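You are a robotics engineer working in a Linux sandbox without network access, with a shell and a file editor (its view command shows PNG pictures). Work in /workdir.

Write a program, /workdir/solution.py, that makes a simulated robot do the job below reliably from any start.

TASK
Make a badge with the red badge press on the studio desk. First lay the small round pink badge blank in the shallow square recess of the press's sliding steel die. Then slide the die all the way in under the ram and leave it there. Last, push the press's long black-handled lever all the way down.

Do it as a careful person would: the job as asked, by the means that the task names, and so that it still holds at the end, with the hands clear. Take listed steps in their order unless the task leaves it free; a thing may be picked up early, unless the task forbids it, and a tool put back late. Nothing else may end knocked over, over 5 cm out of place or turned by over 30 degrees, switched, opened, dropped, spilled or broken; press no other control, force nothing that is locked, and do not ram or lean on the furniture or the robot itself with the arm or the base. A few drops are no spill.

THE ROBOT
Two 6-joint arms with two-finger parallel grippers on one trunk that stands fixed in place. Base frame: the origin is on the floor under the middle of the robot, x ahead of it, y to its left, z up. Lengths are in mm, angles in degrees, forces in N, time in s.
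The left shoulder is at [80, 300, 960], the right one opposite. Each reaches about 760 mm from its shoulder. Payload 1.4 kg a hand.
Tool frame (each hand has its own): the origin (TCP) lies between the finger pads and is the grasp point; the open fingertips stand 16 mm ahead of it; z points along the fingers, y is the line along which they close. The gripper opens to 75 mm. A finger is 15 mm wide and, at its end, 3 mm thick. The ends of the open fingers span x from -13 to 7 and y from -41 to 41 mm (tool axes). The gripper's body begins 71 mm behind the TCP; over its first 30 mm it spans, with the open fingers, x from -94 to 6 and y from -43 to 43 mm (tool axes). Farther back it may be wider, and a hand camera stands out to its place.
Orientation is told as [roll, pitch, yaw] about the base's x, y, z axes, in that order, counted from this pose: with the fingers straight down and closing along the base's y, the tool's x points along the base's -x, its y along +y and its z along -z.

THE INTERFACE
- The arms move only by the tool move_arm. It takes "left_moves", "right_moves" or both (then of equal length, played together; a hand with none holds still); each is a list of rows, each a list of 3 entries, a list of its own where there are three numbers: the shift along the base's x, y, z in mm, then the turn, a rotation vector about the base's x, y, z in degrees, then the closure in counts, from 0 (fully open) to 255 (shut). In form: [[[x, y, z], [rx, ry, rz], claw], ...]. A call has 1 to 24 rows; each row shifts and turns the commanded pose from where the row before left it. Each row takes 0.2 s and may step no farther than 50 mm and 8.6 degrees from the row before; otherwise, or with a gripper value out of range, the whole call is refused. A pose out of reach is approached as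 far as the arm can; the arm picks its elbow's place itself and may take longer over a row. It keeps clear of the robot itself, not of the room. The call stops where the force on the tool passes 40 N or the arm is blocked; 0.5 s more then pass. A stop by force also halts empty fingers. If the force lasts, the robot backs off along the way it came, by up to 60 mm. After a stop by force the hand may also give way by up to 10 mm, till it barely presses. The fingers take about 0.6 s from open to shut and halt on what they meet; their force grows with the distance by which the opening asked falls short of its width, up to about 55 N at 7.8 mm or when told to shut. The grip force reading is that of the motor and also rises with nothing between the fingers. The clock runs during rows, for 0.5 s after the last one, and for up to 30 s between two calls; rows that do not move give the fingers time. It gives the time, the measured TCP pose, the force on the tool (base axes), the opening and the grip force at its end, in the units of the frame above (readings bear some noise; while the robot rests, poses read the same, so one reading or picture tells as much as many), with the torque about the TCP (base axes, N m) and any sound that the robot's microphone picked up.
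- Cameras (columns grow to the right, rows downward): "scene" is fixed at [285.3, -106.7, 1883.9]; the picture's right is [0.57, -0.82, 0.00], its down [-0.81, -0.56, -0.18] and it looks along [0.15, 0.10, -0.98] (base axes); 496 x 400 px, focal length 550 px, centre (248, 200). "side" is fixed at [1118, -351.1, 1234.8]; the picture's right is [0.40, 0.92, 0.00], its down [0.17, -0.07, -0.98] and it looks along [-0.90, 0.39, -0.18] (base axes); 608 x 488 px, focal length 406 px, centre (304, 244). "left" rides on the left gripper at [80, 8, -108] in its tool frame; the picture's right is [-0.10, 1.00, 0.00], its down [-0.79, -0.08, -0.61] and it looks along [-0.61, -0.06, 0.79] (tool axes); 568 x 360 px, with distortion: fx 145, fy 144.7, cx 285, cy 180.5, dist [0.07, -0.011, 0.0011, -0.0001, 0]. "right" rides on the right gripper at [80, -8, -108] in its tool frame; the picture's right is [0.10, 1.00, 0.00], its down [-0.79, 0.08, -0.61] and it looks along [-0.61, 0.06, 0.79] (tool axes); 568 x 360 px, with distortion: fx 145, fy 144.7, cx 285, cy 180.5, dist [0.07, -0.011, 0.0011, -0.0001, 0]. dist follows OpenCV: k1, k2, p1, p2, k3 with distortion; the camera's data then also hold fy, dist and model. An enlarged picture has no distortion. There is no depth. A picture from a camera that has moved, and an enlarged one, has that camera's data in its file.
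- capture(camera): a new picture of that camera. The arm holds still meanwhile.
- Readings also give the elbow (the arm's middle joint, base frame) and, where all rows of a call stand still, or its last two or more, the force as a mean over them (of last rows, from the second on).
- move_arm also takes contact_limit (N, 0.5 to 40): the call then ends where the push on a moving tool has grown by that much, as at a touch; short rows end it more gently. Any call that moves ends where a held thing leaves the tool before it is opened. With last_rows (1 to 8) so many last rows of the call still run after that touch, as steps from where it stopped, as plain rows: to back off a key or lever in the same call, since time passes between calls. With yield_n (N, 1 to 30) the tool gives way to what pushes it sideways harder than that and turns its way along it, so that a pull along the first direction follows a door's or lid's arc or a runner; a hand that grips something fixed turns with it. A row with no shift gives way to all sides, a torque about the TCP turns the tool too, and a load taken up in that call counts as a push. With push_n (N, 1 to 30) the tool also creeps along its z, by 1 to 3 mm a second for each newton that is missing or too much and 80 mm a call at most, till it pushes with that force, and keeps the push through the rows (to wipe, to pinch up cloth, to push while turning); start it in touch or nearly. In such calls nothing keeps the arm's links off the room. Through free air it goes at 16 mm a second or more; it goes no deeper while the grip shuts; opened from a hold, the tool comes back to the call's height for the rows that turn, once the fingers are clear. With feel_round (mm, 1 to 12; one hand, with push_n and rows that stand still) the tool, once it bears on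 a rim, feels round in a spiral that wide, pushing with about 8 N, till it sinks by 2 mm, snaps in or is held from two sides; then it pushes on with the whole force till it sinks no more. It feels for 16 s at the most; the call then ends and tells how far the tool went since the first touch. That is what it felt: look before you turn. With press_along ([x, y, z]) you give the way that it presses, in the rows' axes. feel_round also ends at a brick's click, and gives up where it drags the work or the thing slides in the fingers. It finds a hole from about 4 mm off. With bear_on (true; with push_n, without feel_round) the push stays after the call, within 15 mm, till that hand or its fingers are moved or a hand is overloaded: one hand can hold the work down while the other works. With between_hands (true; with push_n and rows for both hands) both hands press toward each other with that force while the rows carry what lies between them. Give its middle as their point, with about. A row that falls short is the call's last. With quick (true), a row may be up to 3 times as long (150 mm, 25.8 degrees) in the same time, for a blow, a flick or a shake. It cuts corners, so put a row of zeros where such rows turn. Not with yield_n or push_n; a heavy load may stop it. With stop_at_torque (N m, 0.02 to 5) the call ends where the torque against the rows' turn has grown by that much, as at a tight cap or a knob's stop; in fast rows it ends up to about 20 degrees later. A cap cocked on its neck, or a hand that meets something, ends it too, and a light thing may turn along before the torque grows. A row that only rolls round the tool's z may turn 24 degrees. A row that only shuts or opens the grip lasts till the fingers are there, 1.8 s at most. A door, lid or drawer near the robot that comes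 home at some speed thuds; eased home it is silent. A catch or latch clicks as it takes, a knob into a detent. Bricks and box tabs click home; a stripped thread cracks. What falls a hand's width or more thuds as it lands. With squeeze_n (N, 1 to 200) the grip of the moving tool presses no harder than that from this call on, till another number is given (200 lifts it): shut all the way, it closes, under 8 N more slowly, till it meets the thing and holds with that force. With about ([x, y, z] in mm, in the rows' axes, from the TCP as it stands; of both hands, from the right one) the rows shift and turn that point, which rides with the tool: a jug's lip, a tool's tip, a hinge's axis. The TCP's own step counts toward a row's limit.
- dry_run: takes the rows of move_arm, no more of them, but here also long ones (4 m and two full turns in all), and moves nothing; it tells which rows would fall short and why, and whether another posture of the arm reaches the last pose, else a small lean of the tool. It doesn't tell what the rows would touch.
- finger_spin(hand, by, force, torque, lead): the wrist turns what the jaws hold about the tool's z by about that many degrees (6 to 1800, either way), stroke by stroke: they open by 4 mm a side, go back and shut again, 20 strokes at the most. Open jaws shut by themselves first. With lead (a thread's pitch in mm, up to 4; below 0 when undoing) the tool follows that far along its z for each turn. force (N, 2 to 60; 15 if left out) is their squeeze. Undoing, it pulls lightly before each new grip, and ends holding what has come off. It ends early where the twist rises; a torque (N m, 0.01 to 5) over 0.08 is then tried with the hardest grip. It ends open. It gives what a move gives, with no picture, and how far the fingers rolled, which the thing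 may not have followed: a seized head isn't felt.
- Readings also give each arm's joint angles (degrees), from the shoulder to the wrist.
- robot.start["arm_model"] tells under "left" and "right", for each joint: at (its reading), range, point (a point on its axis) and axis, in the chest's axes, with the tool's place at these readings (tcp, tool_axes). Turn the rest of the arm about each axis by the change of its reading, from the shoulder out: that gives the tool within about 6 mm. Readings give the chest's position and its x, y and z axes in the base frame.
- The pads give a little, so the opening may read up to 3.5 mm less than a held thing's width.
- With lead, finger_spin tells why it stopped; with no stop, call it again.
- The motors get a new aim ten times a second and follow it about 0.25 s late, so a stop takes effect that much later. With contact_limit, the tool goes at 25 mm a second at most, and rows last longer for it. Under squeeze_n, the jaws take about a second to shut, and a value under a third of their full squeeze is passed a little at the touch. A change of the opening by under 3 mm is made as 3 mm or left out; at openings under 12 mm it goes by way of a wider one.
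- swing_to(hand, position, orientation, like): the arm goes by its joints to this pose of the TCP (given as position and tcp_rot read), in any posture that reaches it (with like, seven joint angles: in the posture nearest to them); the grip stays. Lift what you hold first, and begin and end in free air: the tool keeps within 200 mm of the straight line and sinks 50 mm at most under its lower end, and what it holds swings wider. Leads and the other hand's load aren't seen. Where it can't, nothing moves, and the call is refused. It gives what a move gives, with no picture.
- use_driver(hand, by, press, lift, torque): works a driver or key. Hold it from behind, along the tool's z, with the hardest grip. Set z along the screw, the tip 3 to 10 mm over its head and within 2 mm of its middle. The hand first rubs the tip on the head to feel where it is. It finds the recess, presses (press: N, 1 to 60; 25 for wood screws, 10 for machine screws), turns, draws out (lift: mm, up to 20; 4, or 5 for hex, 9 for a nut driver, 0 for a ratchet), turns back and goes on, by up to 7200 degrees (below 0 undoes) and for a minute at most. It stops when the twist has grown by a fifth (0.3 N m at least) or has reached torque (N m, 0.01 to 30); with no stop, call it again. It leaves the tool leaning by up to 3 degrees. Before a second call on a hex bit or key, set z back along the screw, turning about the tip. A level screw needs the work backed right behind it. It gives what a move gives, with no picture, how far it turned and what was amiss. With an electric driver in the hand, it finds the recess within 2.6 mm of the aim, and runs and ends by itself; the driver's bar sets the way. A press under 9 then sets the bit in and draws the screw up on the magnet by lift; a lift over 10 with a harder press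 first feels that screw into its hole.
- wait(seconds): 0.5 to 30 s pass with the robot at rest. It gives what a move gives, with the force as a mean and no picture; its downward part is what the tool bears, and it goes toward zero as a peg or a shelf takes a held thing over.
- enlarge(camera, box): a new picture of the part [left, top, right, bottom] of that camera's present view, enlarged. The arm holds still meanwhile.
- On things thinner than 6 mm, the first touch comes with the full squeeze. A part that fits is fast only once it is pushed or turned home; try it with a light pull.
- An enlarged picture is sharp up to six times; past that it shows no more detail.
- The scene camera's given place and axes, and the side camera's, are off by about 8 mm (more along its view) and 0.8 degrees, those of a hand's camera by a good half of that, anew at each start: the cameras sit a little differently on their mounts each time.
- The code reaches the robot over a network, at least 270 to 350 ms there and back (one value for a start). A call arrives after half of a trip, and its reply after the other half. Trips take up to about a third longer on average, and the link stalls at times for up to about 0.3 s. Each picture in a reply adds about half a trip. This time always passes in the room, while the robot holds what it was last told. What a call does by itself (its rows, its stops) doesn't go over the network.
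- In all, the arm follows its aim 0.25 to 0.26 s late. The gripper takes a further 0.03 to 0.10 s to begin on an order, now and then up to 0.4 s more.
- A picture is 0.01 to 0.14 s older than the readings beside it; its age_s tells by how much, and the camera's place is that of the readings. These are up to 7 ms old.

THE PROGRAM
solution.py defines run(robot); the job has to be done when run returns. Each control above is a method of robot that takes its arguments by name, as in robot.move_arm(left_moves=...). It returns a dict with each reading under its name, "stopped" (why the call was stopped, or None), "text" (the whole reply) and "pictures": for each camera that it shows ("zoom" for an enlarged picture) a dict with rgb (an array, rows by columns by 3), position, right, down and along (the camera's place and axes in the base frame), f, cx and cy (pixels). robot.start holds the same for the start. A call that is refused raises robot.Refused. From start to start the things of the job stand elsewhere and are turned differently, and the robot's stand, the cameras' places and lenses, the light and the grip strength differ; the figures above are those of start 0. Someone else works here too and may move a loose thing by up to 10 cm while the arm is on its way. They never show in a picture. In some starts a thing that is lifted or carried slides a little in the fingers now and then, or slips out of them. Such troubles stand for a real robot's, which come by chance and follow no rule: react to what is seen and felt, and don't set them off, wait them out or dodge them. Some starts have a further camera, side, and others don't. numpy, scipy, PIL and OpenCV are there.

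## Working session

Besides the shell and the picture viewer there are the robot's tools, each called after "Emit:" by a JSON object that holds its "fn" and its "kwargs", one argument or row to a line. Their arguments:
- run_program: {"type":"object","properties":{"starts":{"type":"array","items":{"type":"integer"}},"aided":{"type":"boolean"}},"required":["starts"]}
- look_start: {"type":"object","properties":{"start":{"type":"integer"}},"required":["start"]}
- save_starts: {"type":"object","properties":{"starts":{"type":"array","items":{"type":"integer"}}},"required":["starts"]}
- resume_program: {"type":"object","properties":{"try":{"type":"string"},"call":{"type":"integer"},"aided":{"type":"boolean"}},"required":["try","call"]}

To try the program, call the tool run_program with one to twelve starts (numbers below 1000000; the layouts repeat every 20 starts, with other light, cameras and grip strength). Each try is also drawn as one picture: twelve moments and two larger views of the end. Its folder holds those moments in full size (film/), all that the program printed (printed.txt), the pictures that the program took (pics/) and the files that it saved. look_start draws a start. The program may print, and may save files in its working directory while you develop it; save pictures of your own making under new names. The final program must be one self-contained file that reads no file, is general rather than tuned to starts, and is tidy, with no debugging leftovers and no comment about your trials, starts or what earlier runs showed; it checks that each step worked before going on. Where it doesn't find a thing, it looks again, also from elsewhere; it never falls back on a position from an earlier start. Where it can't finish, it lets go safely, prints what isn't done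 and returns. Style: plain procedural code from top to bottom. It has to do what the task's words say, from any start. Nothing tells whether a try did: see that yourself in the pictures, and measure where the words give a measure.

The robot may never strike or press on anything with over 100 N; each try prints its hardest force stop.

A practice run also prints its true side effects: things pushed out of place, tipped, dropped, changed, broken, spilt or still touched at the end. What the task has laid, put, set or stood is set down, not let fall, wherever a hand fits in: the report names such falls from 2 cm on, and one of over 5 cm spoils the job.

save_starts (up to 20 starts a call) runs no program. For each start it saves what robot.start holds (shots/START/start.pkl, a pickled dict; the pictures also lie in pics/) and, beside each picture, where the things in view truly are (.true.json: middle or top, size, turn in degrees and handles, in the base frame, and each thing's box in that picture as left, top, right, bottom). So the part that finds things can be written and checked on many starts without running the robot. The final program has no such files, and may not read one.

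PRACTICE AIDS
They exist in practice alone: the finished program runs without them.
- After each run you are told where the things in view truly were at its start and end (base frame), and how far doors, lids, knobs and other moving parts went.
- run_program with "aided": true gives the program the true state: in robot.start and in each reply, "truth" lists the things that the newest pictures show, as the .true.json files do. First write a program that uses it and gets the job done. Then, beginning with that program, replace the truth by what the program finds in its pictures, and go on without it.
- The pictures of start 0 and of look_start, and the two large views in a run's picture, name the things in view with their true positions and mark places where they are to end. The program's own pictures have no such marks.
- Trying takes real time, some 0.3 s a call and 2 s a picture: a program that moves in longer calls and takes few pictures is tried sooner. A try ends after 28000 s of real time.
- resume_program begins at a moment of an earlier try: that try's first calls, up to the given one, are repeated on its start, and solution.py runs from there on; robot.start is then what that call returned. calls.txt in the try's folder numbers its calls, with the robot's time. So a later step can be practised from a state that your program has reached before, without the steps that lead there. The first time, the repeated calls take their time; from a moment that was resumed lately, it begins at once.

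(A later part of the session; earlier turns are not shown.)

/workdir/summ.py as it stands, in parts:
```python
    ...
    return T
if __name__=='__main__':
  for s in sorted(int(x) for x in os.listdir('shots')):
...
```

View /workdir/pics/m0.png

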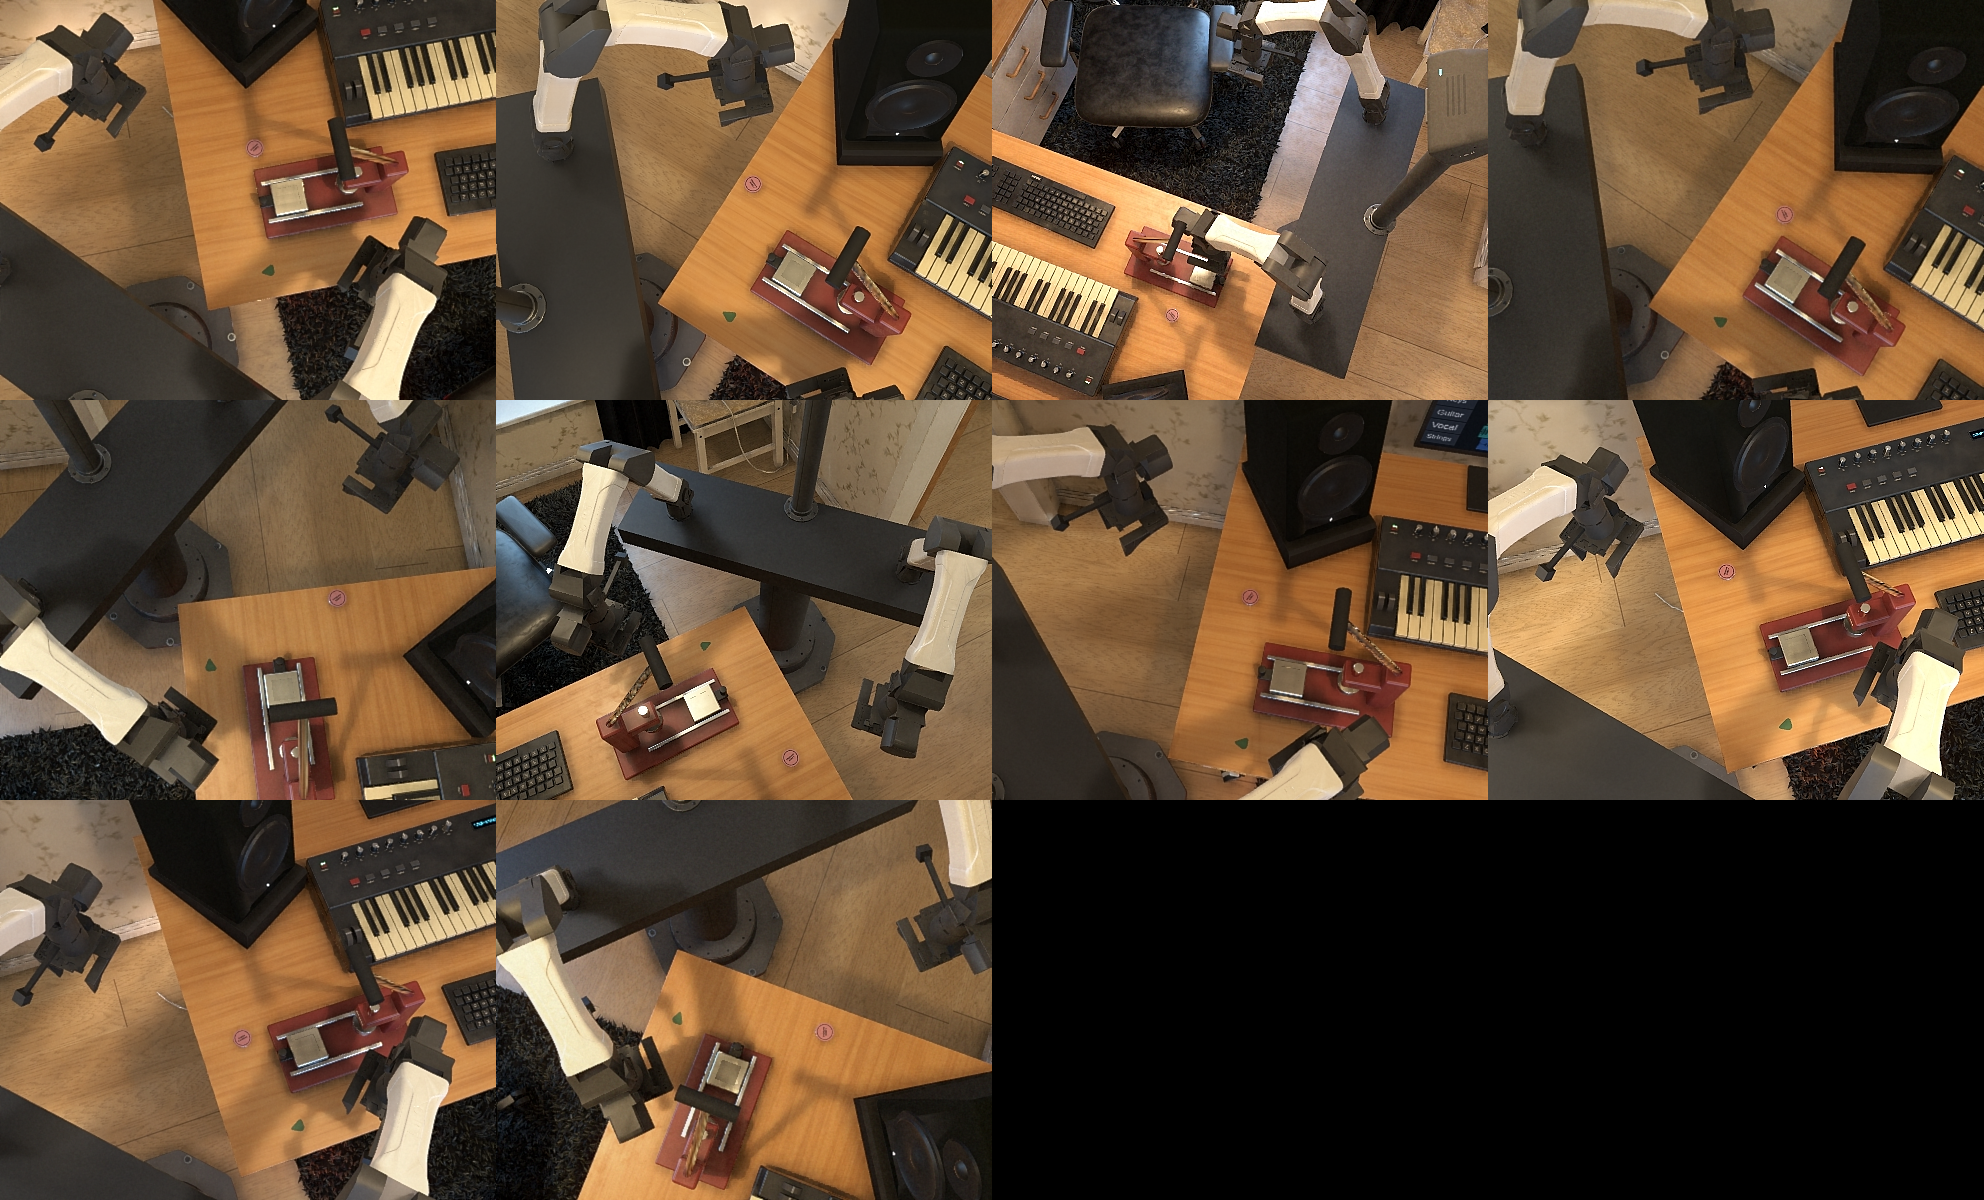

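View /workdir/pics/m1.png

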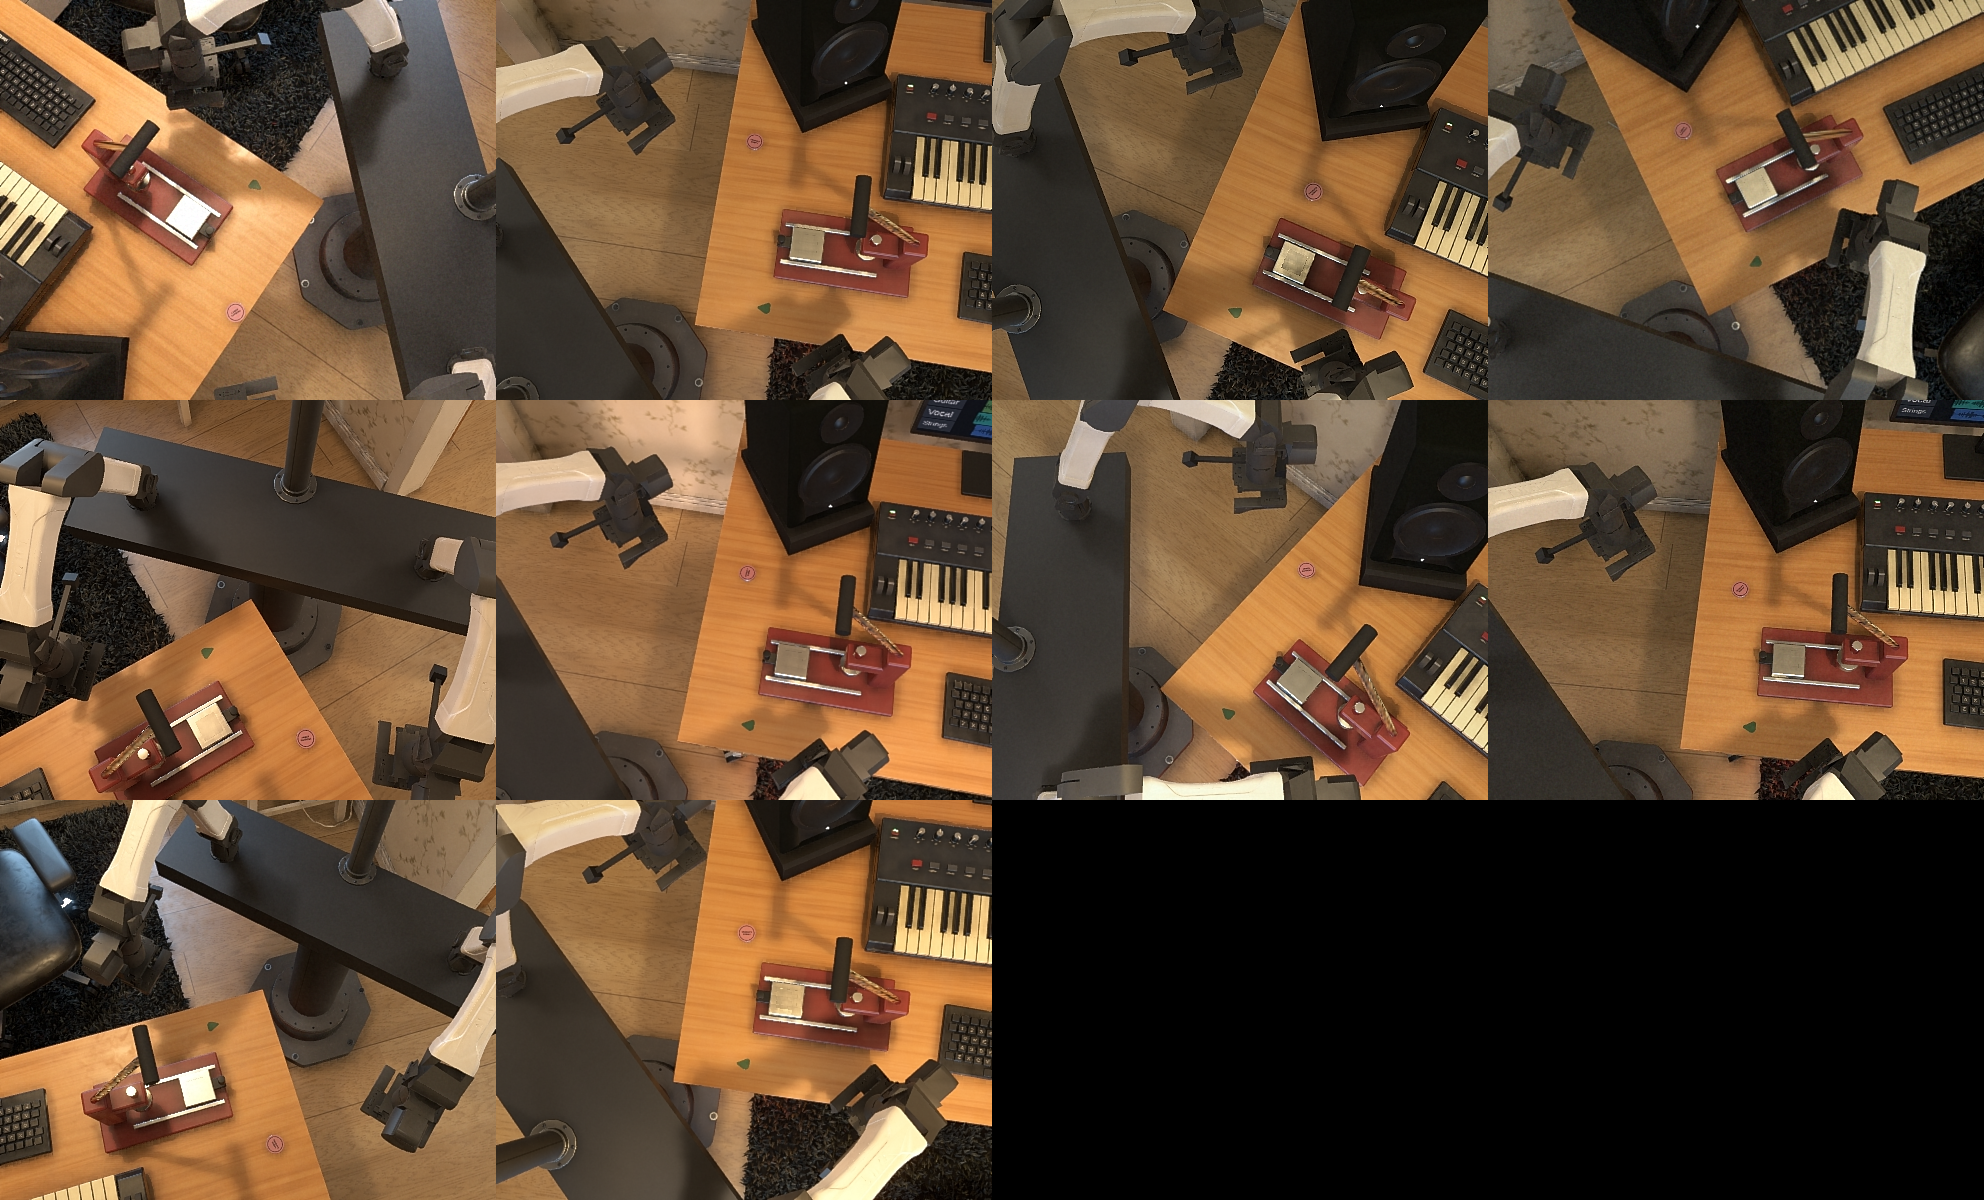

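```bash
cd /workdir; cat > solution.py <<'E'
import numpy as np, pickle
def proj(p, X):
    d=np.array(X,float)-p['position']
    return np.array([p['cx']+p['f']*d@p['right']/(d@p['along']), p['cy']+p['f']*d@p['down']/(d@p['along'])])
def run(robot):
    T={t['name']:t for t in robot.start['truth']} if isinstance(robot.start['truth'],list) else robot.start['truth']
    print(type(robot.start['truth']), T.keys())
    P=robot.start['pictures']
    for cam,X,h in [('scene',T['badge press']['centre'],100),('scene',T['badge press die cup']['top'],40),('scene',T['badge blank']['centre'],40),('side',T['badge press die cup']['top'],50),('side',T['badge press lever']['centre'],110)]:
        c=proj(P[cam],X)
        r=robot.enlarge(camera=cam,box=[int(c[0]-h),int(c[1]-h*.8),int(c[0]+h),int(c[1]+h*.8)])
        print(r['text']); print({k:(v if k!='rgb' else v.shape) for k,v in r['pictures']['zoom'].items()}, r.keys())
    r=robot.enlarge(camera='left',box=[200,120,370,260])
    print(r['text']); print({k:(v if k!='rgb' else v.shape) for k,v in r['pictures']['zoom'].items()}, r.keys())
    r=robot.enlarge(camera='left',box=[20,140,140,260])
    print(r['text']); print({k:(v if k!='rgb' else v.shape) for k,v in r['pictures']['zoom'].items()}, r.keys())
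    r=robot.move_arm(left_moves=[[[0,0,20],[0,0,0],255]]*4)
    print(r['text'],r.keys(),r['pictures'].keys())
    r=robot.enlarge(camera='left',box=[200,120,370,260])
    r=robot.dry_run(left_moves=[[[600,0,20],[0,0,0],255]])
    print(r)
E
```

```text
(no output)
```

Emit:
{"fn": "run_program", "kwargs": {
  "starts": [0],
  "aided": true
}}

```text
start 0: the program ran to its end; ended at 6 s after 10 calls; force stops 0; side effects: badger die was not taken as far as it goes; picture: runs/002_start0/film.png
truly, at the start (base frame, mm): badge blank middle [556.0, 42.0, 747.0], turned 167.0 degrees; badge press die cup top [502.0, -78.0, 782.0], turned -135.0 degrees; badge press die middle [499.0, -75.0, 774.0], slid to 0.0 (shut 0.0, open 115.0); badge press lever middle [558.0, -133.0, 1084.0], turned to -0.0 degrees (shut 0.0, open 55.0); plectrum middle [354.0, -126.0, 746.0], turned -135.0 degrees; badge press ram middle [583.0, -159.0, 845.0], slid to 0.0 (shut 0.0, open 29.0); badge press middle [559.0, -134.0, 840.0], turned -135.0 degrees; near monitor speaker middle [799.0, 279.0, 960.0], turned -14.0 degrees; speaker wedge middle [793.0, 254.0, 781.0], turned -14.0 degrees; space bar middle [768.0, -474.0, 764.0], slid to -0.0 (shut 0.0, open 2.0); keyboard pitch wheel middle [752.0, -56.0, 804.0], turned to -0.0 degrees (shut -40.0, open 40.0); keyboard modulation wheel middle [767.0, -71.0, 804.0], turned to -0.0 degrees (shut -40.0, open 40.0); c two key middle [784.0, -93.0, 798.0], slid to -0.0 (shut 0.0, open 9.0); d two key middle [796.0, -116.0, 798.0], slid to -0.0 (shut 0.0, open 9.0)
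truly, at the end (base frame, mm): badge blank middle [556.0, 42.0, 747.0], turned 167.0 degrees; badge press die cup top [502.0, -78.0, 782.0], turned -135.0 degrees; badge press die middle [499.0, -75.0, 774.0], slid to 0.0 (shut 0.0, open 115.0); badge press lever middle [558.0, -133.0, 1084.0], turned to -0.0 degrees (shut 0.0, open 55.0); plectrum middle [354.0, -126.0, 746.0], turned -135.0 degrees; badge press ram middle [583.0, -159.0, 845.0], slid to 0.0 (shut 0.0, open 29.0); badge press middle [559.0, -134.0, 840.0], turned -135.0 degrees; near monitor speaker middle [799.0, 279.0, 960.0], turned -14.0 degrees; space bar middle [768.0, -474.0, 764.0], slid to -0.0 (shut 0.0, open 2.0); keyboard pitch wheel middle [752.0, -56.0, 804.0], turned to -0.0 degrees (shut -40.0, open 40.0); speaker wedge middle [793.0, 254.0, 781.0], turned -14.0 degrees; keyboard modulation wheel middle [767.0, -71.0, 804.0], turned to -0.0 degrees (shut -40.0, open 40.0); c two key middle [784.0, -93.0, 798.0], slid to -0.0 (shut 0.0, open 9.0); d two key middle [796.0, -116.0, 798.0], slid to -0.0 (shut 0.0, open 9.0)
truly, parts that move: badge press die slides from 0 (shut) to 115 (open) mm: 0 at the start, 0 to 0 on the way, 0 at the end; badge press lever turns from 0 (shut) to 55 (open) degrees: -0 at the start, -0 to -0 on the way, -0 at the end; badge press ram slides from 0 (shut) to 29 (open) mm: 0 at the start, 0 to 0 on the way, 0 at the end; space bar slides from 0 (shut) to 2 (open) mm: -0 at the start, -0 to -0 on the way, -0 at the end; keyboard pitch wheel turns from -40 (shut) to 40 (open) degrees: -0 at the start, -0 to -0 on the way, -0 at the end; keyboard modulation wheel turns from -40 (shut) to 40 (open) degrees: -0 at the start, -0 to -0 on the way, -0 at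 the end; c two key slides from 0 (shut) to 9 (open) mm: -0 at the start, -0 to -0 on the way, -0 at the end; d two key slides from 0 (shut) to 9 (open) mm: -0 at the start, -0 to -0 on the way, -0 at the end
ts end (1 is at the shoulder); short by 536.0 mm and 0.0 degrees; no clear posture reaches the last pose from here)', 'truth': [{'name': 'badge blank', 'centre': [556.0, 42.0, 747.0], 'size': [39.0, 39.0, 4.0], 'yaw': 167.0, 'tilt': 0, 'foot_top_z': [745.0, 749.0]}, {'name': 'badge press die cup', 'top': [502.0, -78.0, 782.0], 'size': [41.0, 41.0], 'yaw': -135.0}, {'name': 'badge press die', 'centre': [499.0, -75.0, 774.0], 'handles': [[463.0, -39.0, 797.0]], 'moves': 'slides', 'axis': [0.71, -0.71, 0.0], 'now': 0.0, 'shut_open': [0.0, 115.0]}, {'name': 'badge press lever', 'centre': [558.0, -133.0, 1084.0], 'handles': [[537.0, -113.0, 1125.0]], 'moves': 'turns', 'axis': [-0.71, -0.71, 0.0], 'pivot': [631.0, -206.0, 935.0], 'now': -0.0, 'shut_open': [0.0, 55.0]}, {'name': 'plectrum', 'centre': [354.0, -126.0, 746.0], 'size': [23.0, 27.0, 1.0], 'yaw': -135.0, 'tilt': 0, 'foot_top_z': [745.0, 746.0]}, {'name': 'badge press ram', 'centre': [583.0, -159.0, 845.0], 'moves': 'slides', 'axis': [0.0, 0.0, -1.0], 'now': 0.0, 'shut_open': [0.0, 29.0]}, {'name': 'badge press', 'centre': [559.0, -134.0, 840.0], 'size': [150.0, 280.0, 190.0], 'yaw': -135.0, 'tilt': 0, 'foot_top_z': [745.0, 935.0]}, {'name': 'near monitor speaker', 'centre': [799.0, 279.0, 960.0], 'size': [200.0, 250.0, 335.0], 'yaw': -14.0, 'tilt': 9, 'foot_top_z': [775.0, 1145.0]}, {'name': 'space bar', 'centre': [768.0, -474.0, 764.0], 'handles': [[768.0, -474.0, 767.0]], 'moves': 'slides', 'axis': [0.0, 0.0, -1.0], 'now': -0.0, 'shut_open': [0.0, 2.0]}, {'name': 'keyboard pitch wheel', 'centre': [752.0, -56.0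, 804.0], 'handles': [[752.0, -56.0, 819.0]], 'moves': 'turns', 'axis': [-0.71, 0.71, 0.0], 'pivot': [752.0, -56.0, 803.0], 'now': -0.0, 'shut_open': [-40.0, 40.0]}, {'name': 'speaker wedge', 'centre': [793.0, 254.0, 781.0], 'size': [210.0, 300.0, 72.0], 'yaw': -14.0, 'tilt': 0, 'foot_top_z': [745.0, 817.0]}, {'name': 'keyboard modulation wheel', 'centre': [767.0, -71.0, 804.0], 'handles': [[767.0, -71.0, 819.0]], 'moves': 'turns', 'axis': [-0.71, 0.71, 0.0], 'pivot': [767.0, -71.0, 803.0], 'now': -0.0, 'shut_open': [-40.0, 40.0]}, {'name': 'c two key', 'centre': [784.0, -93.0, 798.0], 'handles': [[756.0, -124.0, 804.0]], 'moves': 'slides', 'axis': [0.0, 0.0, -1.0], 'now': -0.0, 'shut_open': [0.0, 9.0]}, {'name': 'd two key', 'centre': [796.0, -116.0, 798.0], 'handles': [[773.0, -140.0, 804.0]], 'moves': 'slides', 'axis': [0.0, 0.0, -1.0], 'now': -0.0, 'shut_open': [0.0, 9.0]}], 'pictures': {}}
```

```bash
cd /workdir; ls -R runs/002_start0 | head -60; cut -c1-700 runs/002_start0/printed.txt | grep -v "^right_\|^left_\|^chest"; cat runs/002_start0/calls.txt
```

```text
runs/002_start0:
calls.txt
film
film.png
pics
printed.txt
solution.py

runs/002_start0/film:
00_0s.png
01_0s.png
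02_0s.png
03_5s.png
04_5s.png
05_5s.png
06_5s.png
07_5s.png
08_5s.png
09_6s.png
10_6s.png
11_6s.png

runs/002_start0/pics:
000_left.json
000_left.png
000_right.json
000_right.png
000_scene.json
000_scene.png
000_side.json
000_side.png
001_zoom.json
001_zoom.png
002_zoom.json
002_zoom.png
003_zoom.json
003_zoom.png
004_zoom.json
004_zoom.png
005_zoom.json
005_zoom.png
006_zoom.json
006_zoom.png
007_zoom.json
007_zoom.png
009_zoom.json
009_zoom.png
<class 'list'> dict_keys(['badge blank', 'badge press die cup', 'badge press die', 'badge press lever', 'plectrum', 'badge press ram', 'badge press', 'near monitor speaker', 'speaker wedge', 'space bar', 'keyboard pitch wheel', 'keyboard modulation wheel', 'c two key', 'd two key'])
2.48 times; it has an f, cx and cy of its own
{'position': array([ 285.3, -106.7, 1883.9]), 'right': array([ 0.5671, -0.8237,  0.    ]), 'down': array([-0.8105, -0.558 , -0.1782]), 'along': array([ 0.1467,  0.101 , -0.984 ]), 'f': 1362.7, 'cx': 22.3, 'cy': 227.3, 'age_s': 0.139, 'rgb': (400, 496, 3)} dict_keys(['stopped', 'text', '2.48 times; it has an f, cx and cy of its own', 'truth', 'pictures'])
6.20 times; it has an f, cx and cy of its own
{'position': array([ 285.3, -106.7, 1883.9]), 'right': array([ 0.5671, -0.8237,  0.    ]), 'down': array([-0.8105, -0.558 , -0.1782]), 'along': array([ 0.1467,  0.101 , -0.984 ]), 'f': 3406.9, 'cx': -49.6, 'cy': 187.6, 'age_s': 0.134, 'rgb': (400, 496, 3)} dict_keys(['stopped', 'text', '6.20 times; it has an f, cx and cy of its own', 'truth', 'pictures'])
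6.20 times; it has an f, cx and cy of its own
{'position': array([ 285.3, -106.7, 1883.9]), 'right': array([ 0.5671, -0.8237,  0.    ]), 'down': array([-0.8105, -0.558 , -0.1782]), 'along': array([ 0.1467,  0.101 , -0.984 ]), 'f': 3406.9, 'cx': 161.2, 'cy': 491.4, 'age_s': 0.128, 'rgb': (400, 496, 3)} dict_keys(['stopped', 'text', '6.20 times; it has an f, cx and cy of its own', 'truth', 'pictures'])
6.08 times; it has an f, cx and cy of its own
{'position': array([1118. , -351.1, 1234.8]), 'right': array([0.3968, 0.9179, 0.    ]), 'down': array([ 0.1666, -0.072 , -0.9834]), 'along': array([-0.9027,  0.3902, -0.1815]), 'f': 2469.4, 'cx': 285.8, 'cy': -826.1, 'age_s': 0.132, 'rgb': (488, 608, 3)} dict_keys(['stopped', 'text', '6.08 times; it has an f, cx and cy of its own', 'truth', 'pictures'])
2.76 times; it has an f, cx and cy of its own
{'position': array([1118. , -351.1, 1234.8]), 'right': array([0.3968, 0.9179, 0.    ]), 'down': array([ 0.1666, -0.072 , -0.9834]), 'along': array([-0.9027,  0.3902, -0.1815]), 'f': 1122.5, 'cx': 345.5, 'cy': 174.9, 'age_s': 0.127, 'rgb': (488, 608, 3)} dict_keys(['stopped', 'text', '2.76 times; it has an f, cx and cy of its own', 'truth', 'pictures'])
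2.59 times; it has an f, cx and cy of its own
{'position': array([316.9, 307.9, 994.1]), 'right': array([0.1098, 0.9939, 0.0053]), 'down': array([ 0.7868, -0.0902,  0.6105]), 'along': array([ 0.6074, -0.0629, -0.792 ]), 'f': 375.4, 'cx': 283.8, 'cy': 155.3, 'age_s': 0.129, 'rgb': (357, 568, 3)} dict_keys(['stopped', 'text', '2.59 times; it has an f, cx and cy of its own', 'truth', 'pictures'])
3.16 times; it has an f, cx and cy of its own
{'position': array([316.9, 307.9, 994.1]), 'right': array([0.1098, 0.9939, 0.0053]), 'down': array([ 0.7868, -0.0902,  0.6105]), 'along': array([ 0.6074, -0.0629, -0.792 ]), 'f': 458.1, 'cx': 847.0, 'cy': 121.7, 'age_s': 0.133, 'rgb': (357, 568, 3)} dict_keys(['stopped', 'text', '3.16 times; it has an f, cx and cy of its own', 'truth', 'pictures'])
clock: 4.7
left joints allow a turn about the tool's z of: [120.0, -120.0]
{'stopped': None, 'text': 'left hand would fall short: row 1 (row 1: joint 4 at its end (1 is at the shoulder); short by 536.0 mm and 0.0 degrees; no clear posture reaches the last pose from here)', 'left hand would fall short': 'row 1 (row 1: joint 4 at its end (1 is at the shoulder); short by 536.0 mm and 0.0 degrees; no clear posture reaches the last pose from here)', 'truth': [{'name': 'badge blank', 'centre': [556.0, 42.0, 747.0], 'size': [39.0, 39.0, 4.0], 'yaw': 167.0, 'tilt': 0, 'foot_top_z': [745.0, 749.0]}, {'name': 'badge press die cup', 'top': [502.0, -78.0, 782.0], 'size': [41.0, 41.0], 'yaw': -135.0}, {'name': 'badge press die', 'centre': [499.0, -75.0, 774.0], 'handles': [[463
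1 0.2 s enlarge
2 0.6 s enlarge
3 1.1 s enlarge
4 1.6 s enlarge
5 2.0 s enlarge
6 2.5 s enlarge
7 3.0 s enlarge
8 4.7 s move_arm
9 5.0 s enlarge
10 5.5 s dry_run
```

```bash
cd /workdir; cat > mos.py <<'E'
import cv2,numpy as np,sys
def mosaic(files,out,cols=3,w=None):
    ims=[cv2.imread(f) if isinstance(f,str) else f for f in files]
    if w: ims=[cv2.resize(i,(w,int(i.shape[0]*w/i.shape[1])),interpolation=cv2.INTER_AREA if w<i.shape[1] else cv2.INTER_CUBIC) for i in ims]
    H=max(i.shape[0] for i in ims);W=max(i.shape[1] for i in ims)
    rows=(len(ims)+cols-1)//cols
    M=np.zeros((rows*H,cols*W,3),np.uint8)
    for k,i in enumerate(ims):
        M[k//cols*H:k//cols*H+i.shape[0],k%cols*W:k%cols*W+i.shape[1]]=i
        if isinstance(files[k],str): cv2.putText(M,'/'.join(files[k].split('/')[-3::2])[-28:-4],(k%cols*W+3,k//cols*H+12),0,.4,(0,255,0),1)
    cv2.imwrite(out,M)
if __name__=='__main__':
    mosaic(sys.argv[3:],'pics/m.png',int(sys.argv[1]),int(sys.argv[2]) or None)
E
python3 mos.py 3 0 runs/002_start0/pics/00[1-5]_zoom.png runs/002_start0/pics/00[69]_zoom.png
```

```text
(no output)
```

View /workdir/pics/m.png

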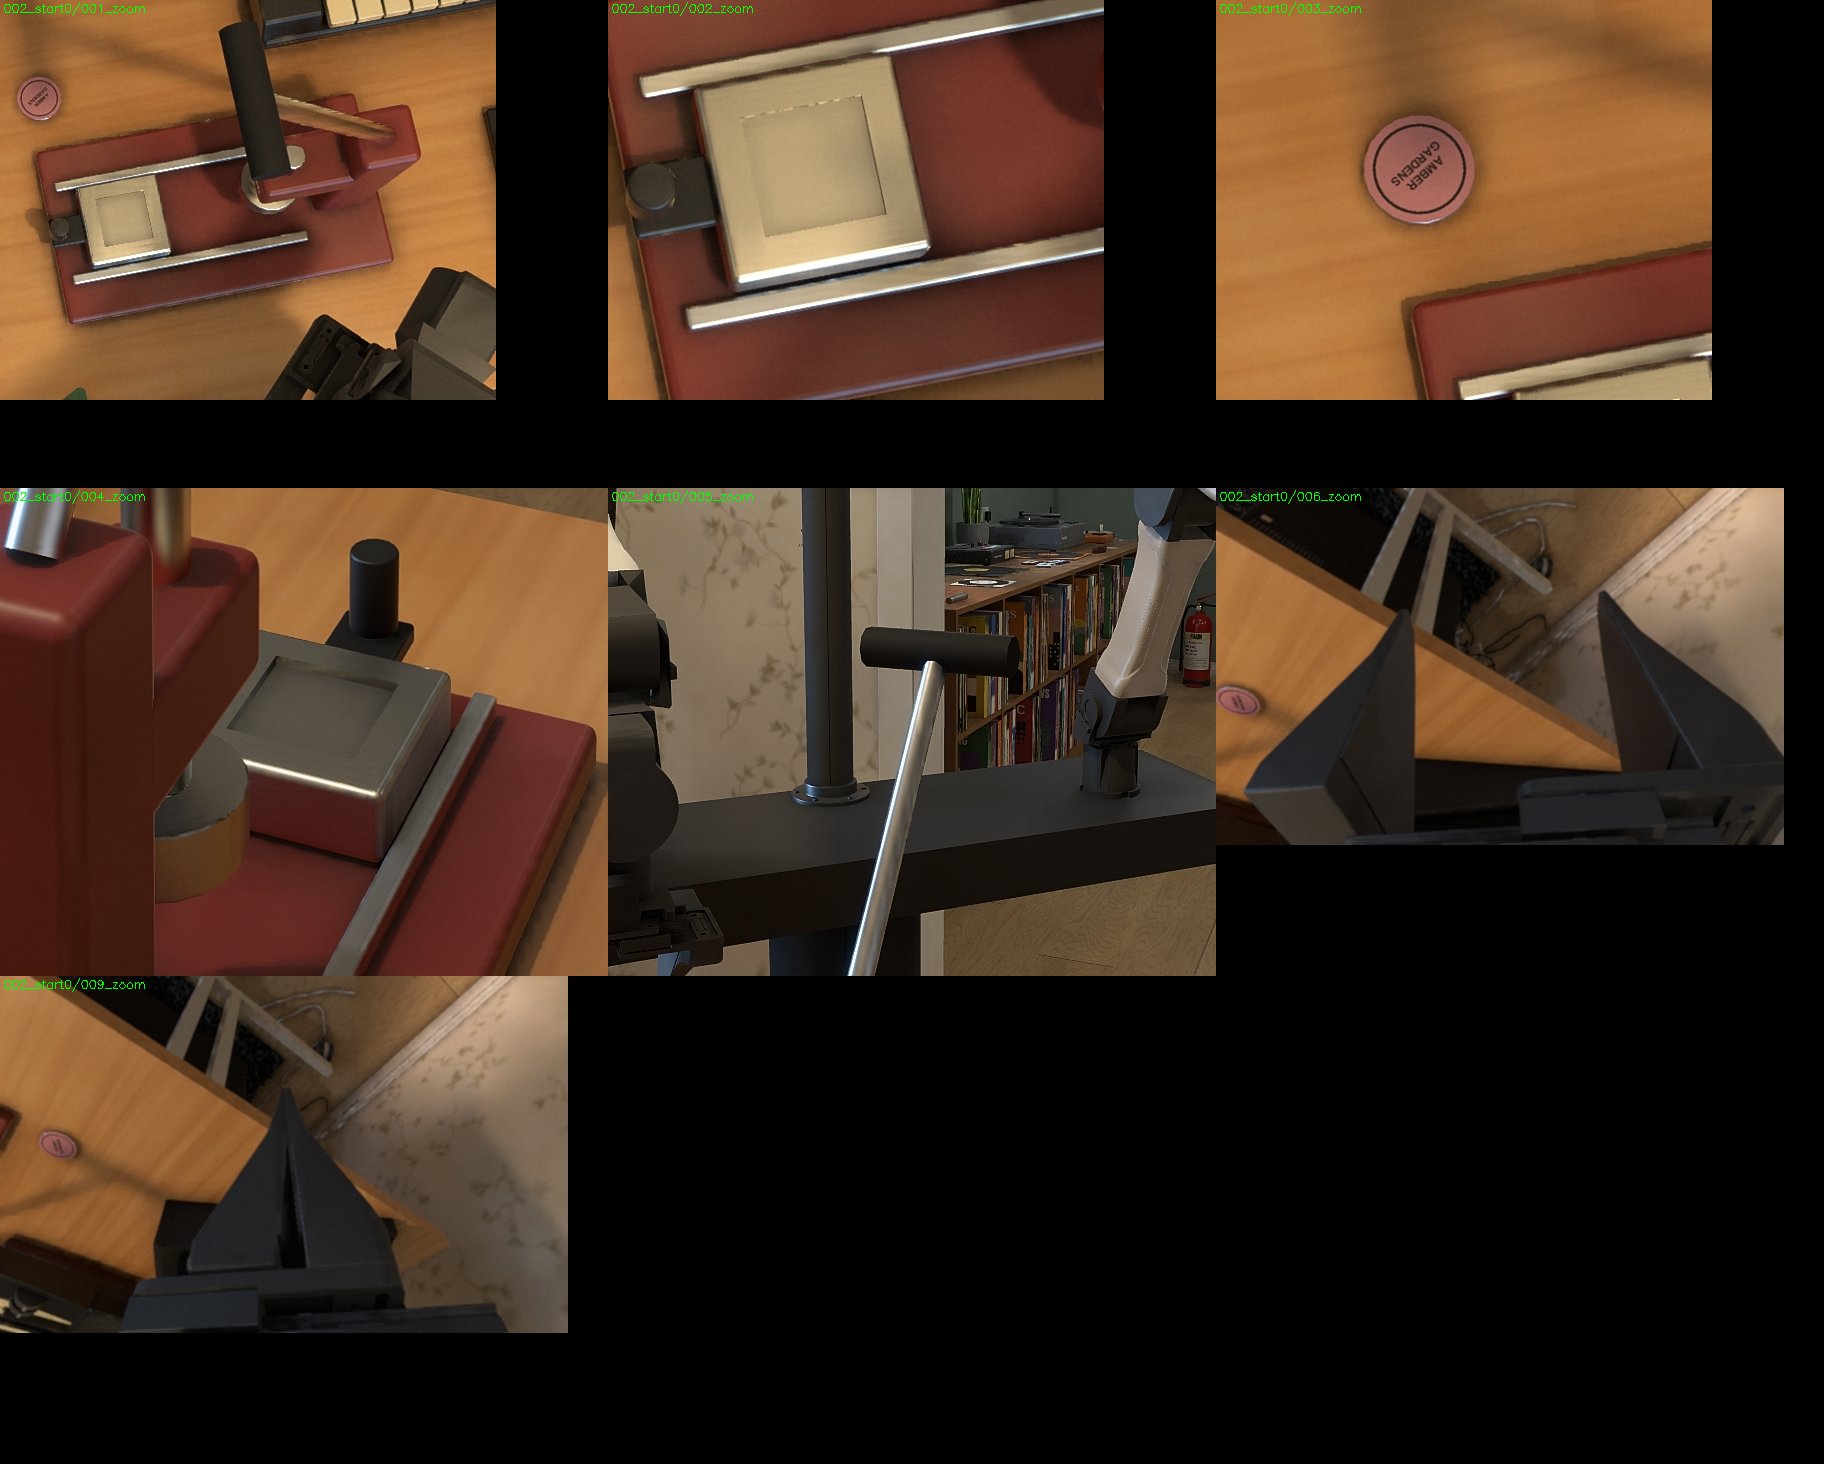

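```bash
cd /workdir; grep -A22 "^clock: 4.7" runs/002_start0/printed.txt | cut -c1-600
cat > kin.py <<'E'
import numpy as np
from scipy.spatial.transform import Rotation as Rot
from scipy.optimize import least_squares
R0=np.diag([-1.,1,-1])
def rotm(rpy): return Rot.from_euler('xyz',rpy,degrees=True).as_matrix()@R0
def rv(v): return Rot.from_rotvec(np.array(v,float),degrees=True).as_matrix()
def fk(m,q,chest=np.array([0,0,960.])):
    R=np.eye(3);t=np.zeros(3);pts=[]
    for i in range(7):
        p=np.array(m['point'][i]);a=np.array(m['axis'][i])
        pts.append(R@p+t+chest)
        if not a.any(): continue
        Ri=rv(a/np.linalg.norm(a)*(q[i]-m['at'][i]))
        t=t+R@(p-Ri@p);R=R@Ri
    return R@np.array(m['tcp'])+t+chest,R@np.array(m['tool_axes']).T,pts
def ik(m,p,R,q0=None):
    idx=[0,1,3,4,5,6]
    lo=np.array(m['range'])[idx,0];hi=np.array(m['range'])[idx,1]
    q=np.array(m['at'] if q0 is None else q0,float)
    def f(x):
        q[idx]=x;a,b,_=fk(m,q)
        return np.r_[a-p,Rot.from_matrix(b@R.T).as_rotvec(degrees=True)*3]
    s=least_squares(f,np.clip(q[idx],lo+.1,hi-.1),bounds=(lo,hi))
    q[idx]=s.x
    return q,np.linalg.norm(s.fun)
E
cat > solution.py <<'E'
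import numpy as np, pickle
def run(robot):
    log=[]
    def mv(rows,**k):
        r=robot.move_arm(left_moves=rows,**k)
        log.append((rows,{a:b for a,b in r.items() if a not in('pictures','truth')}))
        print(np.sum([x[0] for x in rows],0),np.sum([x[1] for x in rows],0),'->',r['clock'],r['left_position'],r['left_tcp_rot'],r['left_contact_force'],r['left_gripper_width'],r['left_joint angles'],r['stopped'])
        return r
    Z=[0,0,0]
    mv([[Z,Z,0]]);mv([[Z,Z,0]])
    mv([[[10,-30,0],Z,0]]*5)
    mv([[Z,Z,0]]);mv([[Z,Z,0]])
    for ax in range(3):
        for s in (1,-1):
            for k in range(7):
                d=[0,0,0];d[ax]=s*1.5
                mv([[d,Z,0]])
    for c in (50,100,110,120,130,150,200,255,100): mv([[Z,Z,c]])
    pickle.dump(log,open('log1.pkl','wb'))
E
```

```text
clock: 4.7
left_position: [394.7, 298.5, 958.5]
left_tcp_rot: [0.3, 1.2, -0.8]
left_contact_force: [4.5, 0.2, 0.0]
left_ft_torque: [-0.01, -0.04, -0.01]
left_gripper_width: 0.0
left_grasp_force: 35.1
left_joint angles: [0.5, 24.9, 0.0, 79.2, 77.1, 90.3, -0.3]
left_elbow: [190.9, 299.1, 1198.9]
right_position: [397.6, -297.7, 884.1]
right_tcp_rot: [0.3, 0.0, 0.5]
right_contact_force: [0.9, 0.4, 0.4]
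right_ft_torque: [0.01, -0.03, 0.02]
right_gripper_width: 74.9
right_grasp_force: 0.1
right_joint angles: [0.2, 26.8, 0.0, 93.3, 59.9, 89.7, -0.2]
right_elbow: [199.1, -299.1, 1195.9]
left joints allow a turn about the tool's z of: [120.0, -120.0]
chest position: [-0.0, -0.1, 960.0]
chest axes: [[1.0, 0.0, 0.0], [0.0, 1.0, 0.0], [0.0, 0.0, 1.0]] dict_keys(['stopped', 'text', 'clock', 'left_position', 'left_tcp_rot', 'left_contact_force', 'left_ft_torque', 'left_gripper_width', 'left_grasp_force', 'left_joint angles', 'left_elbow', 'right_position', 'right_tcp_rot', 'right_contact_force', 'right_ft_torque', 'right_gripper_width', 'right_grasp_force', 'right_joint angles', 'right_elbow', "left joints allow a turn about the tool's z of", 'chest position', 'chest axes', 'truth', 'pictures']) dict_keys([])
{'stopped': None, 'text': 'left hand would fall short: row 1 (row 1: joint 4 at its end (1 is at the shoulder); short by 536.0 mm and 0.0 degrees; no clear posture reaches the last pose from here)', 'left hand would fall short': 'row 1 (row 1: joint 4 at its end (1 is at the shoulder); short by 536.0 mm and 0.0 degrees; no clear posture reaches the last pose from here)', 'truth': [{'name': 'badge blank', 'centre': [556.0, 42.0, 747.0], 'size': [39.0, 39.0, 4.0], 'yaw': 167.0, 'tilt': 0, 'foot_top_z': [745.0, 749.0]}, {'name': 'badge press die cup', 'top': [502.0, -78.0, 782.0], 'size': [41.0, 
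```

Emit:
{"fn": "run_program", "kwargs": {
  "starts": [0]
}}

```text
start 0: the program ran to its end; ended at 60 s after 56 calls; force stops 0; side effects: badger die was not taken as far as it goes; picture: runs/003_start0/film.png
truly, at the start (base frame, mm): badge blank middle [556.0, 42.0, 747.0], turned 167.0 degrees; badge press die cup top [502.0, -78.0, 782.0], turned -135.0 degrees; badge press die middle [499.0, -75.0, 774.0], slid to 0.0 (shut 0.0, open 115.0); badge press lever middle [558.0, -133.0, 1084.0], turned to -0.0 degrees (shut 0.0, open 55.0); plectrum middle [354.0, -126.0, 746.0], turned -135.0 degrees; badge press ram middle [583.0, -159.0, 845.0], slid to 0.0 (shut 0.0, open 29.0); badge press middle [559.0, -134.0, 840.0], turned -135.0 degrees; near monitor speaker middle [799.0, 279.0, 960.0], turned -14.0 degrees; speaker wedge middle [793.0, 254.0, 781.0], turned -14.0 degrees; space bar middle [768.0, -474.0, 764.0], slid to -0.0 (shut 0.0, open 2.0); keyboard pitch wheel middle [752.0, -56.0, 804.0], turned to -0.0 degrees (shut -40.0, open 40.0); keyboard modulation wheel middle [767.0, -71.0, 804.0], turned to -0.0 degrees (shut -40.0, open 40.0); c two key middle [784.0, -93.0, 798.0], slid to -0.0 (shut 0.0, open 9.0); d two key middle [796.0, -116.0, 798.0], slid to -0.0 (shut 0.0, open 9.0)
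truly, at the end (base frame, mm): badge blank middle [556.0, 42.0, 747.0], turned 167.0 degrees; badge press die cup top [502.0, -78.0, 782.0], turned -135.0 degrees; badge press die middle [499.0, -75.0, 774.0], slid to 0.0 (shut 0.0, open 115.0); badge press lever middle [558.0, -133.0, 1084.0], turned to -0.0 degrees (shut 0.0, open 55.0); plectrum middle [354.0, -126.0, 746.0], turned -135.0 degrees; badge press ram middle [583.0, -159.0, 845.0], slid to 0.0 (shut 0.0, open 29.0); badge press middle [559.0, -134.0, 840.0], turned -135.0 degrees; speaker wedge middle [793.0, 254.0, 781.0], turned -14.0 degrees; keyboard pitch wheel middle [752.0, -56.0, 804.0], turned to -0.0 degrees (shut -40.0, open 40.0); near monitor speaker middle [799.0, 279.0, 960.0], turned -14.0 degrees; keyboard modulation wheel middle [767.0, -71.0, 804.0], turned to -0.0 degrees (shut -40.0, open 40.0); c two key middle [784.0, -93.0, 798.0], slid to -0.0 (shut 0.0, open 9.0); space bar middle [768.0, -474.0, 764.0], slid to -0.0 (shut 0.0, open 2.0); c sharp two key middle [815.0, -81.0, 804.0], slid to -0.0 (shut 0.0, open 9.0); d two key middle [796.0, -116.0, 798.0], slid to -0.0 (shut 0.0, open 9.0)
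truly, parts that move: badge press die slides from 0 (shut) to 115 (open) mm: 0 at the start, 0 to 0 on the way, 0 at the end; badge press lever turns from 0 (shut) to 55 (open) degrees: -0 at the start, -0 to -0 on the way, -0 at the end; badge press ram slides from 0 (shut) to 29 (open) mm: 0 at the start, 0 to 0 on the way, 0 at the end; space bar slides from 0 (shut) to 2 (open) mm: -0 at the start, -0 to -0 on the way, -0 at the end; keyboard pitch wheel turns from -40 (shut) to 40 (open) degrees: -0 at the start, -0 to -0 on the way, -0 at the end; keyboard modulation wheel turns from -40 (shut) to 40 (open) degrees: -0 at the start, -0 to -0 on the way, -0 at the end; c two key slides from 0 (shut) to 9 (open) mm: -0 at the start, -0 to -0 on the way, -0 at the end; d two key slides from 0 (shut) to 9 (open) mm: -0 at the start, -0 to -0 on the way, -0 at the end
45.0, 0.0, 63.0, 72.6, 90.1, 18.4] None
[0.  0.  1.5] [0 0 0] -> 40.3 [445.9, 150.5, 889.5] [0.3, 0.7, -0.8] [-2.3, 0.6, -1.3] 74.9 [19.3, 45.0, 0.0, 62.7, 73.1, 90.1, 18.4] None
[0.  0.  1.5] [0 0 0] -> 41.3 [446.5, 150.8, 891.3] [0.3, 0.6, -0.8] [-4.9, 2.5, -2.7] 74.9 [19.2, 45.1, 0.0, 62.2, 73.4, 90.1, 18.4] None
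[ 0.   0.  -1.5] [0 0 0] -> 42.3 [446.7, 150.4, 891.3] [0.3, 0.5, -0.8] [-0.8, 1.1, -1.0] 74.9 [19.3, 45.0, 0.0, 62.3, 73.3, 90.1, 18.5] None
[ 0.   0.  -1.5] [0 0 0] -> 43.4 [447.3, 149.9, 891.0] [0.2, 0.3, -0.8] [0.6, 1.1, -0.3] 74.9 [19.3, 45.0, 0.0, 62.3, 73.1, 90.1, 18.5] None
[ 0.   0.  -1.5] [0 0 0] -> 44.4 [447.8, 149.6, 890.8] [0.1, 0.2, -0.8] [3.5, -1.0, 0.8] 74.9 [19.3, 45.0, 0.0, 62.3, 72.9, 90.1, 18.5] None
[ 0.   0.  -1.5] [0 0 0] -> 45.4 [447.5, 149.8, 889.7] [0.2, 0.2, -0.8] [3.8, -0.8, 1.7] 74.9 [19.3, 45.0, 0.0, 62.6, 72.6, 90.1, 18.5] None
[ 0.   0.  -1.5] [0 0 0] -> 46.4 [447.2, 149.9, 887.4] [0.2, 0.3, -0.8] [4.1, -0.9, 0.6] 74.9 [19.3, 45.0, 0.0, 63.1, 72.2, 90.1, 18.5] None
[ 0.   0.  -1.5] [0 0 0] -> 47.4 [447.3, 149.6, 886.9] [0.2, 0.2, -0.8] [2.8, -0.1, 0.0] 74.9 [19.3, 45.0, 0.0, 63.3, 72.0, 90.1, 18.5] None
[ 0.   0.  -1.5] [0 0 0] -> 48.4 [447.6, 149.6, 886.1] [0.1, 0.2, -0.8] [2.3, -0.1, 0.7] 74.9 [19.3, 45.0, 0.0, 63.4, 71.8, 90.1, 18.5] None
[0 0 0] [0 0 0] -> 49.6 [447.3, 149.7, 885.7] [0.1, 0.2, -0.8] [3.1, -1.2, 1.3] 60.1 [19.3, 45.0, 0.0, 63.6, 71.7, 90.0, 18.5] None
[0 0 0] [0 0 0] -> 50.8 [447.1, 149.8, 884.3] [0.3, 0.2, -0.8] [-1.7, 2.6, -0.8] 46.0 [19.4, 45.0, 0.0, 63.9, 71.4, 90.2, 18.5] None
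[0 0 0] [0 0 0] -> 52.4 [446.8, 149.8, 884.5] [0.3, 0.3, -0.8] [-2.4, 1.6, -0.9] 42.9 [19.4, 45.0, 0.0, 63.8, 71.5, 90.2, 18.6] None
[0 0 0] [0 0 0] -> 53.9 [446.7, 150.0, 884.8] [0.3, 0.3, -0.8] [-4.1, 0.4, -1.6] 40.2 [19.4, 45.0, 0.0, 63.7, 71.7, 90.2, 18.6] None
[0 0 0] [0 0 0] -> 54.9 [446.6, 150.1, 885.2] [0.4, 0.4, -0.8] [-2.9, 1.0, -1.3] 37.1 [19.4, 45.0, 0.0, 63.6, 71.8, 90.2, 18.6] None
[0 0 0] [0 0 0] -> 55.9 [446.6, 150.1, 885.2] [0.4, 0.4, -0.8] [-4.1, 1.7, -1.1] 30.8 [19.4, 45.0, 0.0, 63.6, 71.8, 90.2, 18.6] None
[0 0 0] [0 0 0] -> 57.1 [446.7, 150.0, 885.2] [0.3, 0.4, -0.8] [-3.1, 0.8, -1.5] 16.0 [19.4, 45.0, 0.0, 63.6, 71.8, 90.2, 18.6] None
[0 0 0] [0 0 0] -> 58.3 [446.7, 150.0, 885.2] [0.3, 0.4, -0.8] [-3.5, 1.1, -1.5] 0.0 [19.4, 45.0, 0.0, 63.6, 71.8, 90.2, 18.6] None
[0 0 0] [0 0 0] -> 59.8 [446.7, 150.0, 885.3] [0.3, 0.3, -0.8] [-4.1, 0.7, 0.4] 45.2 [19.4, 45.0, 0.0, 63.6, 71.8, 90.2, 18.6] None
```

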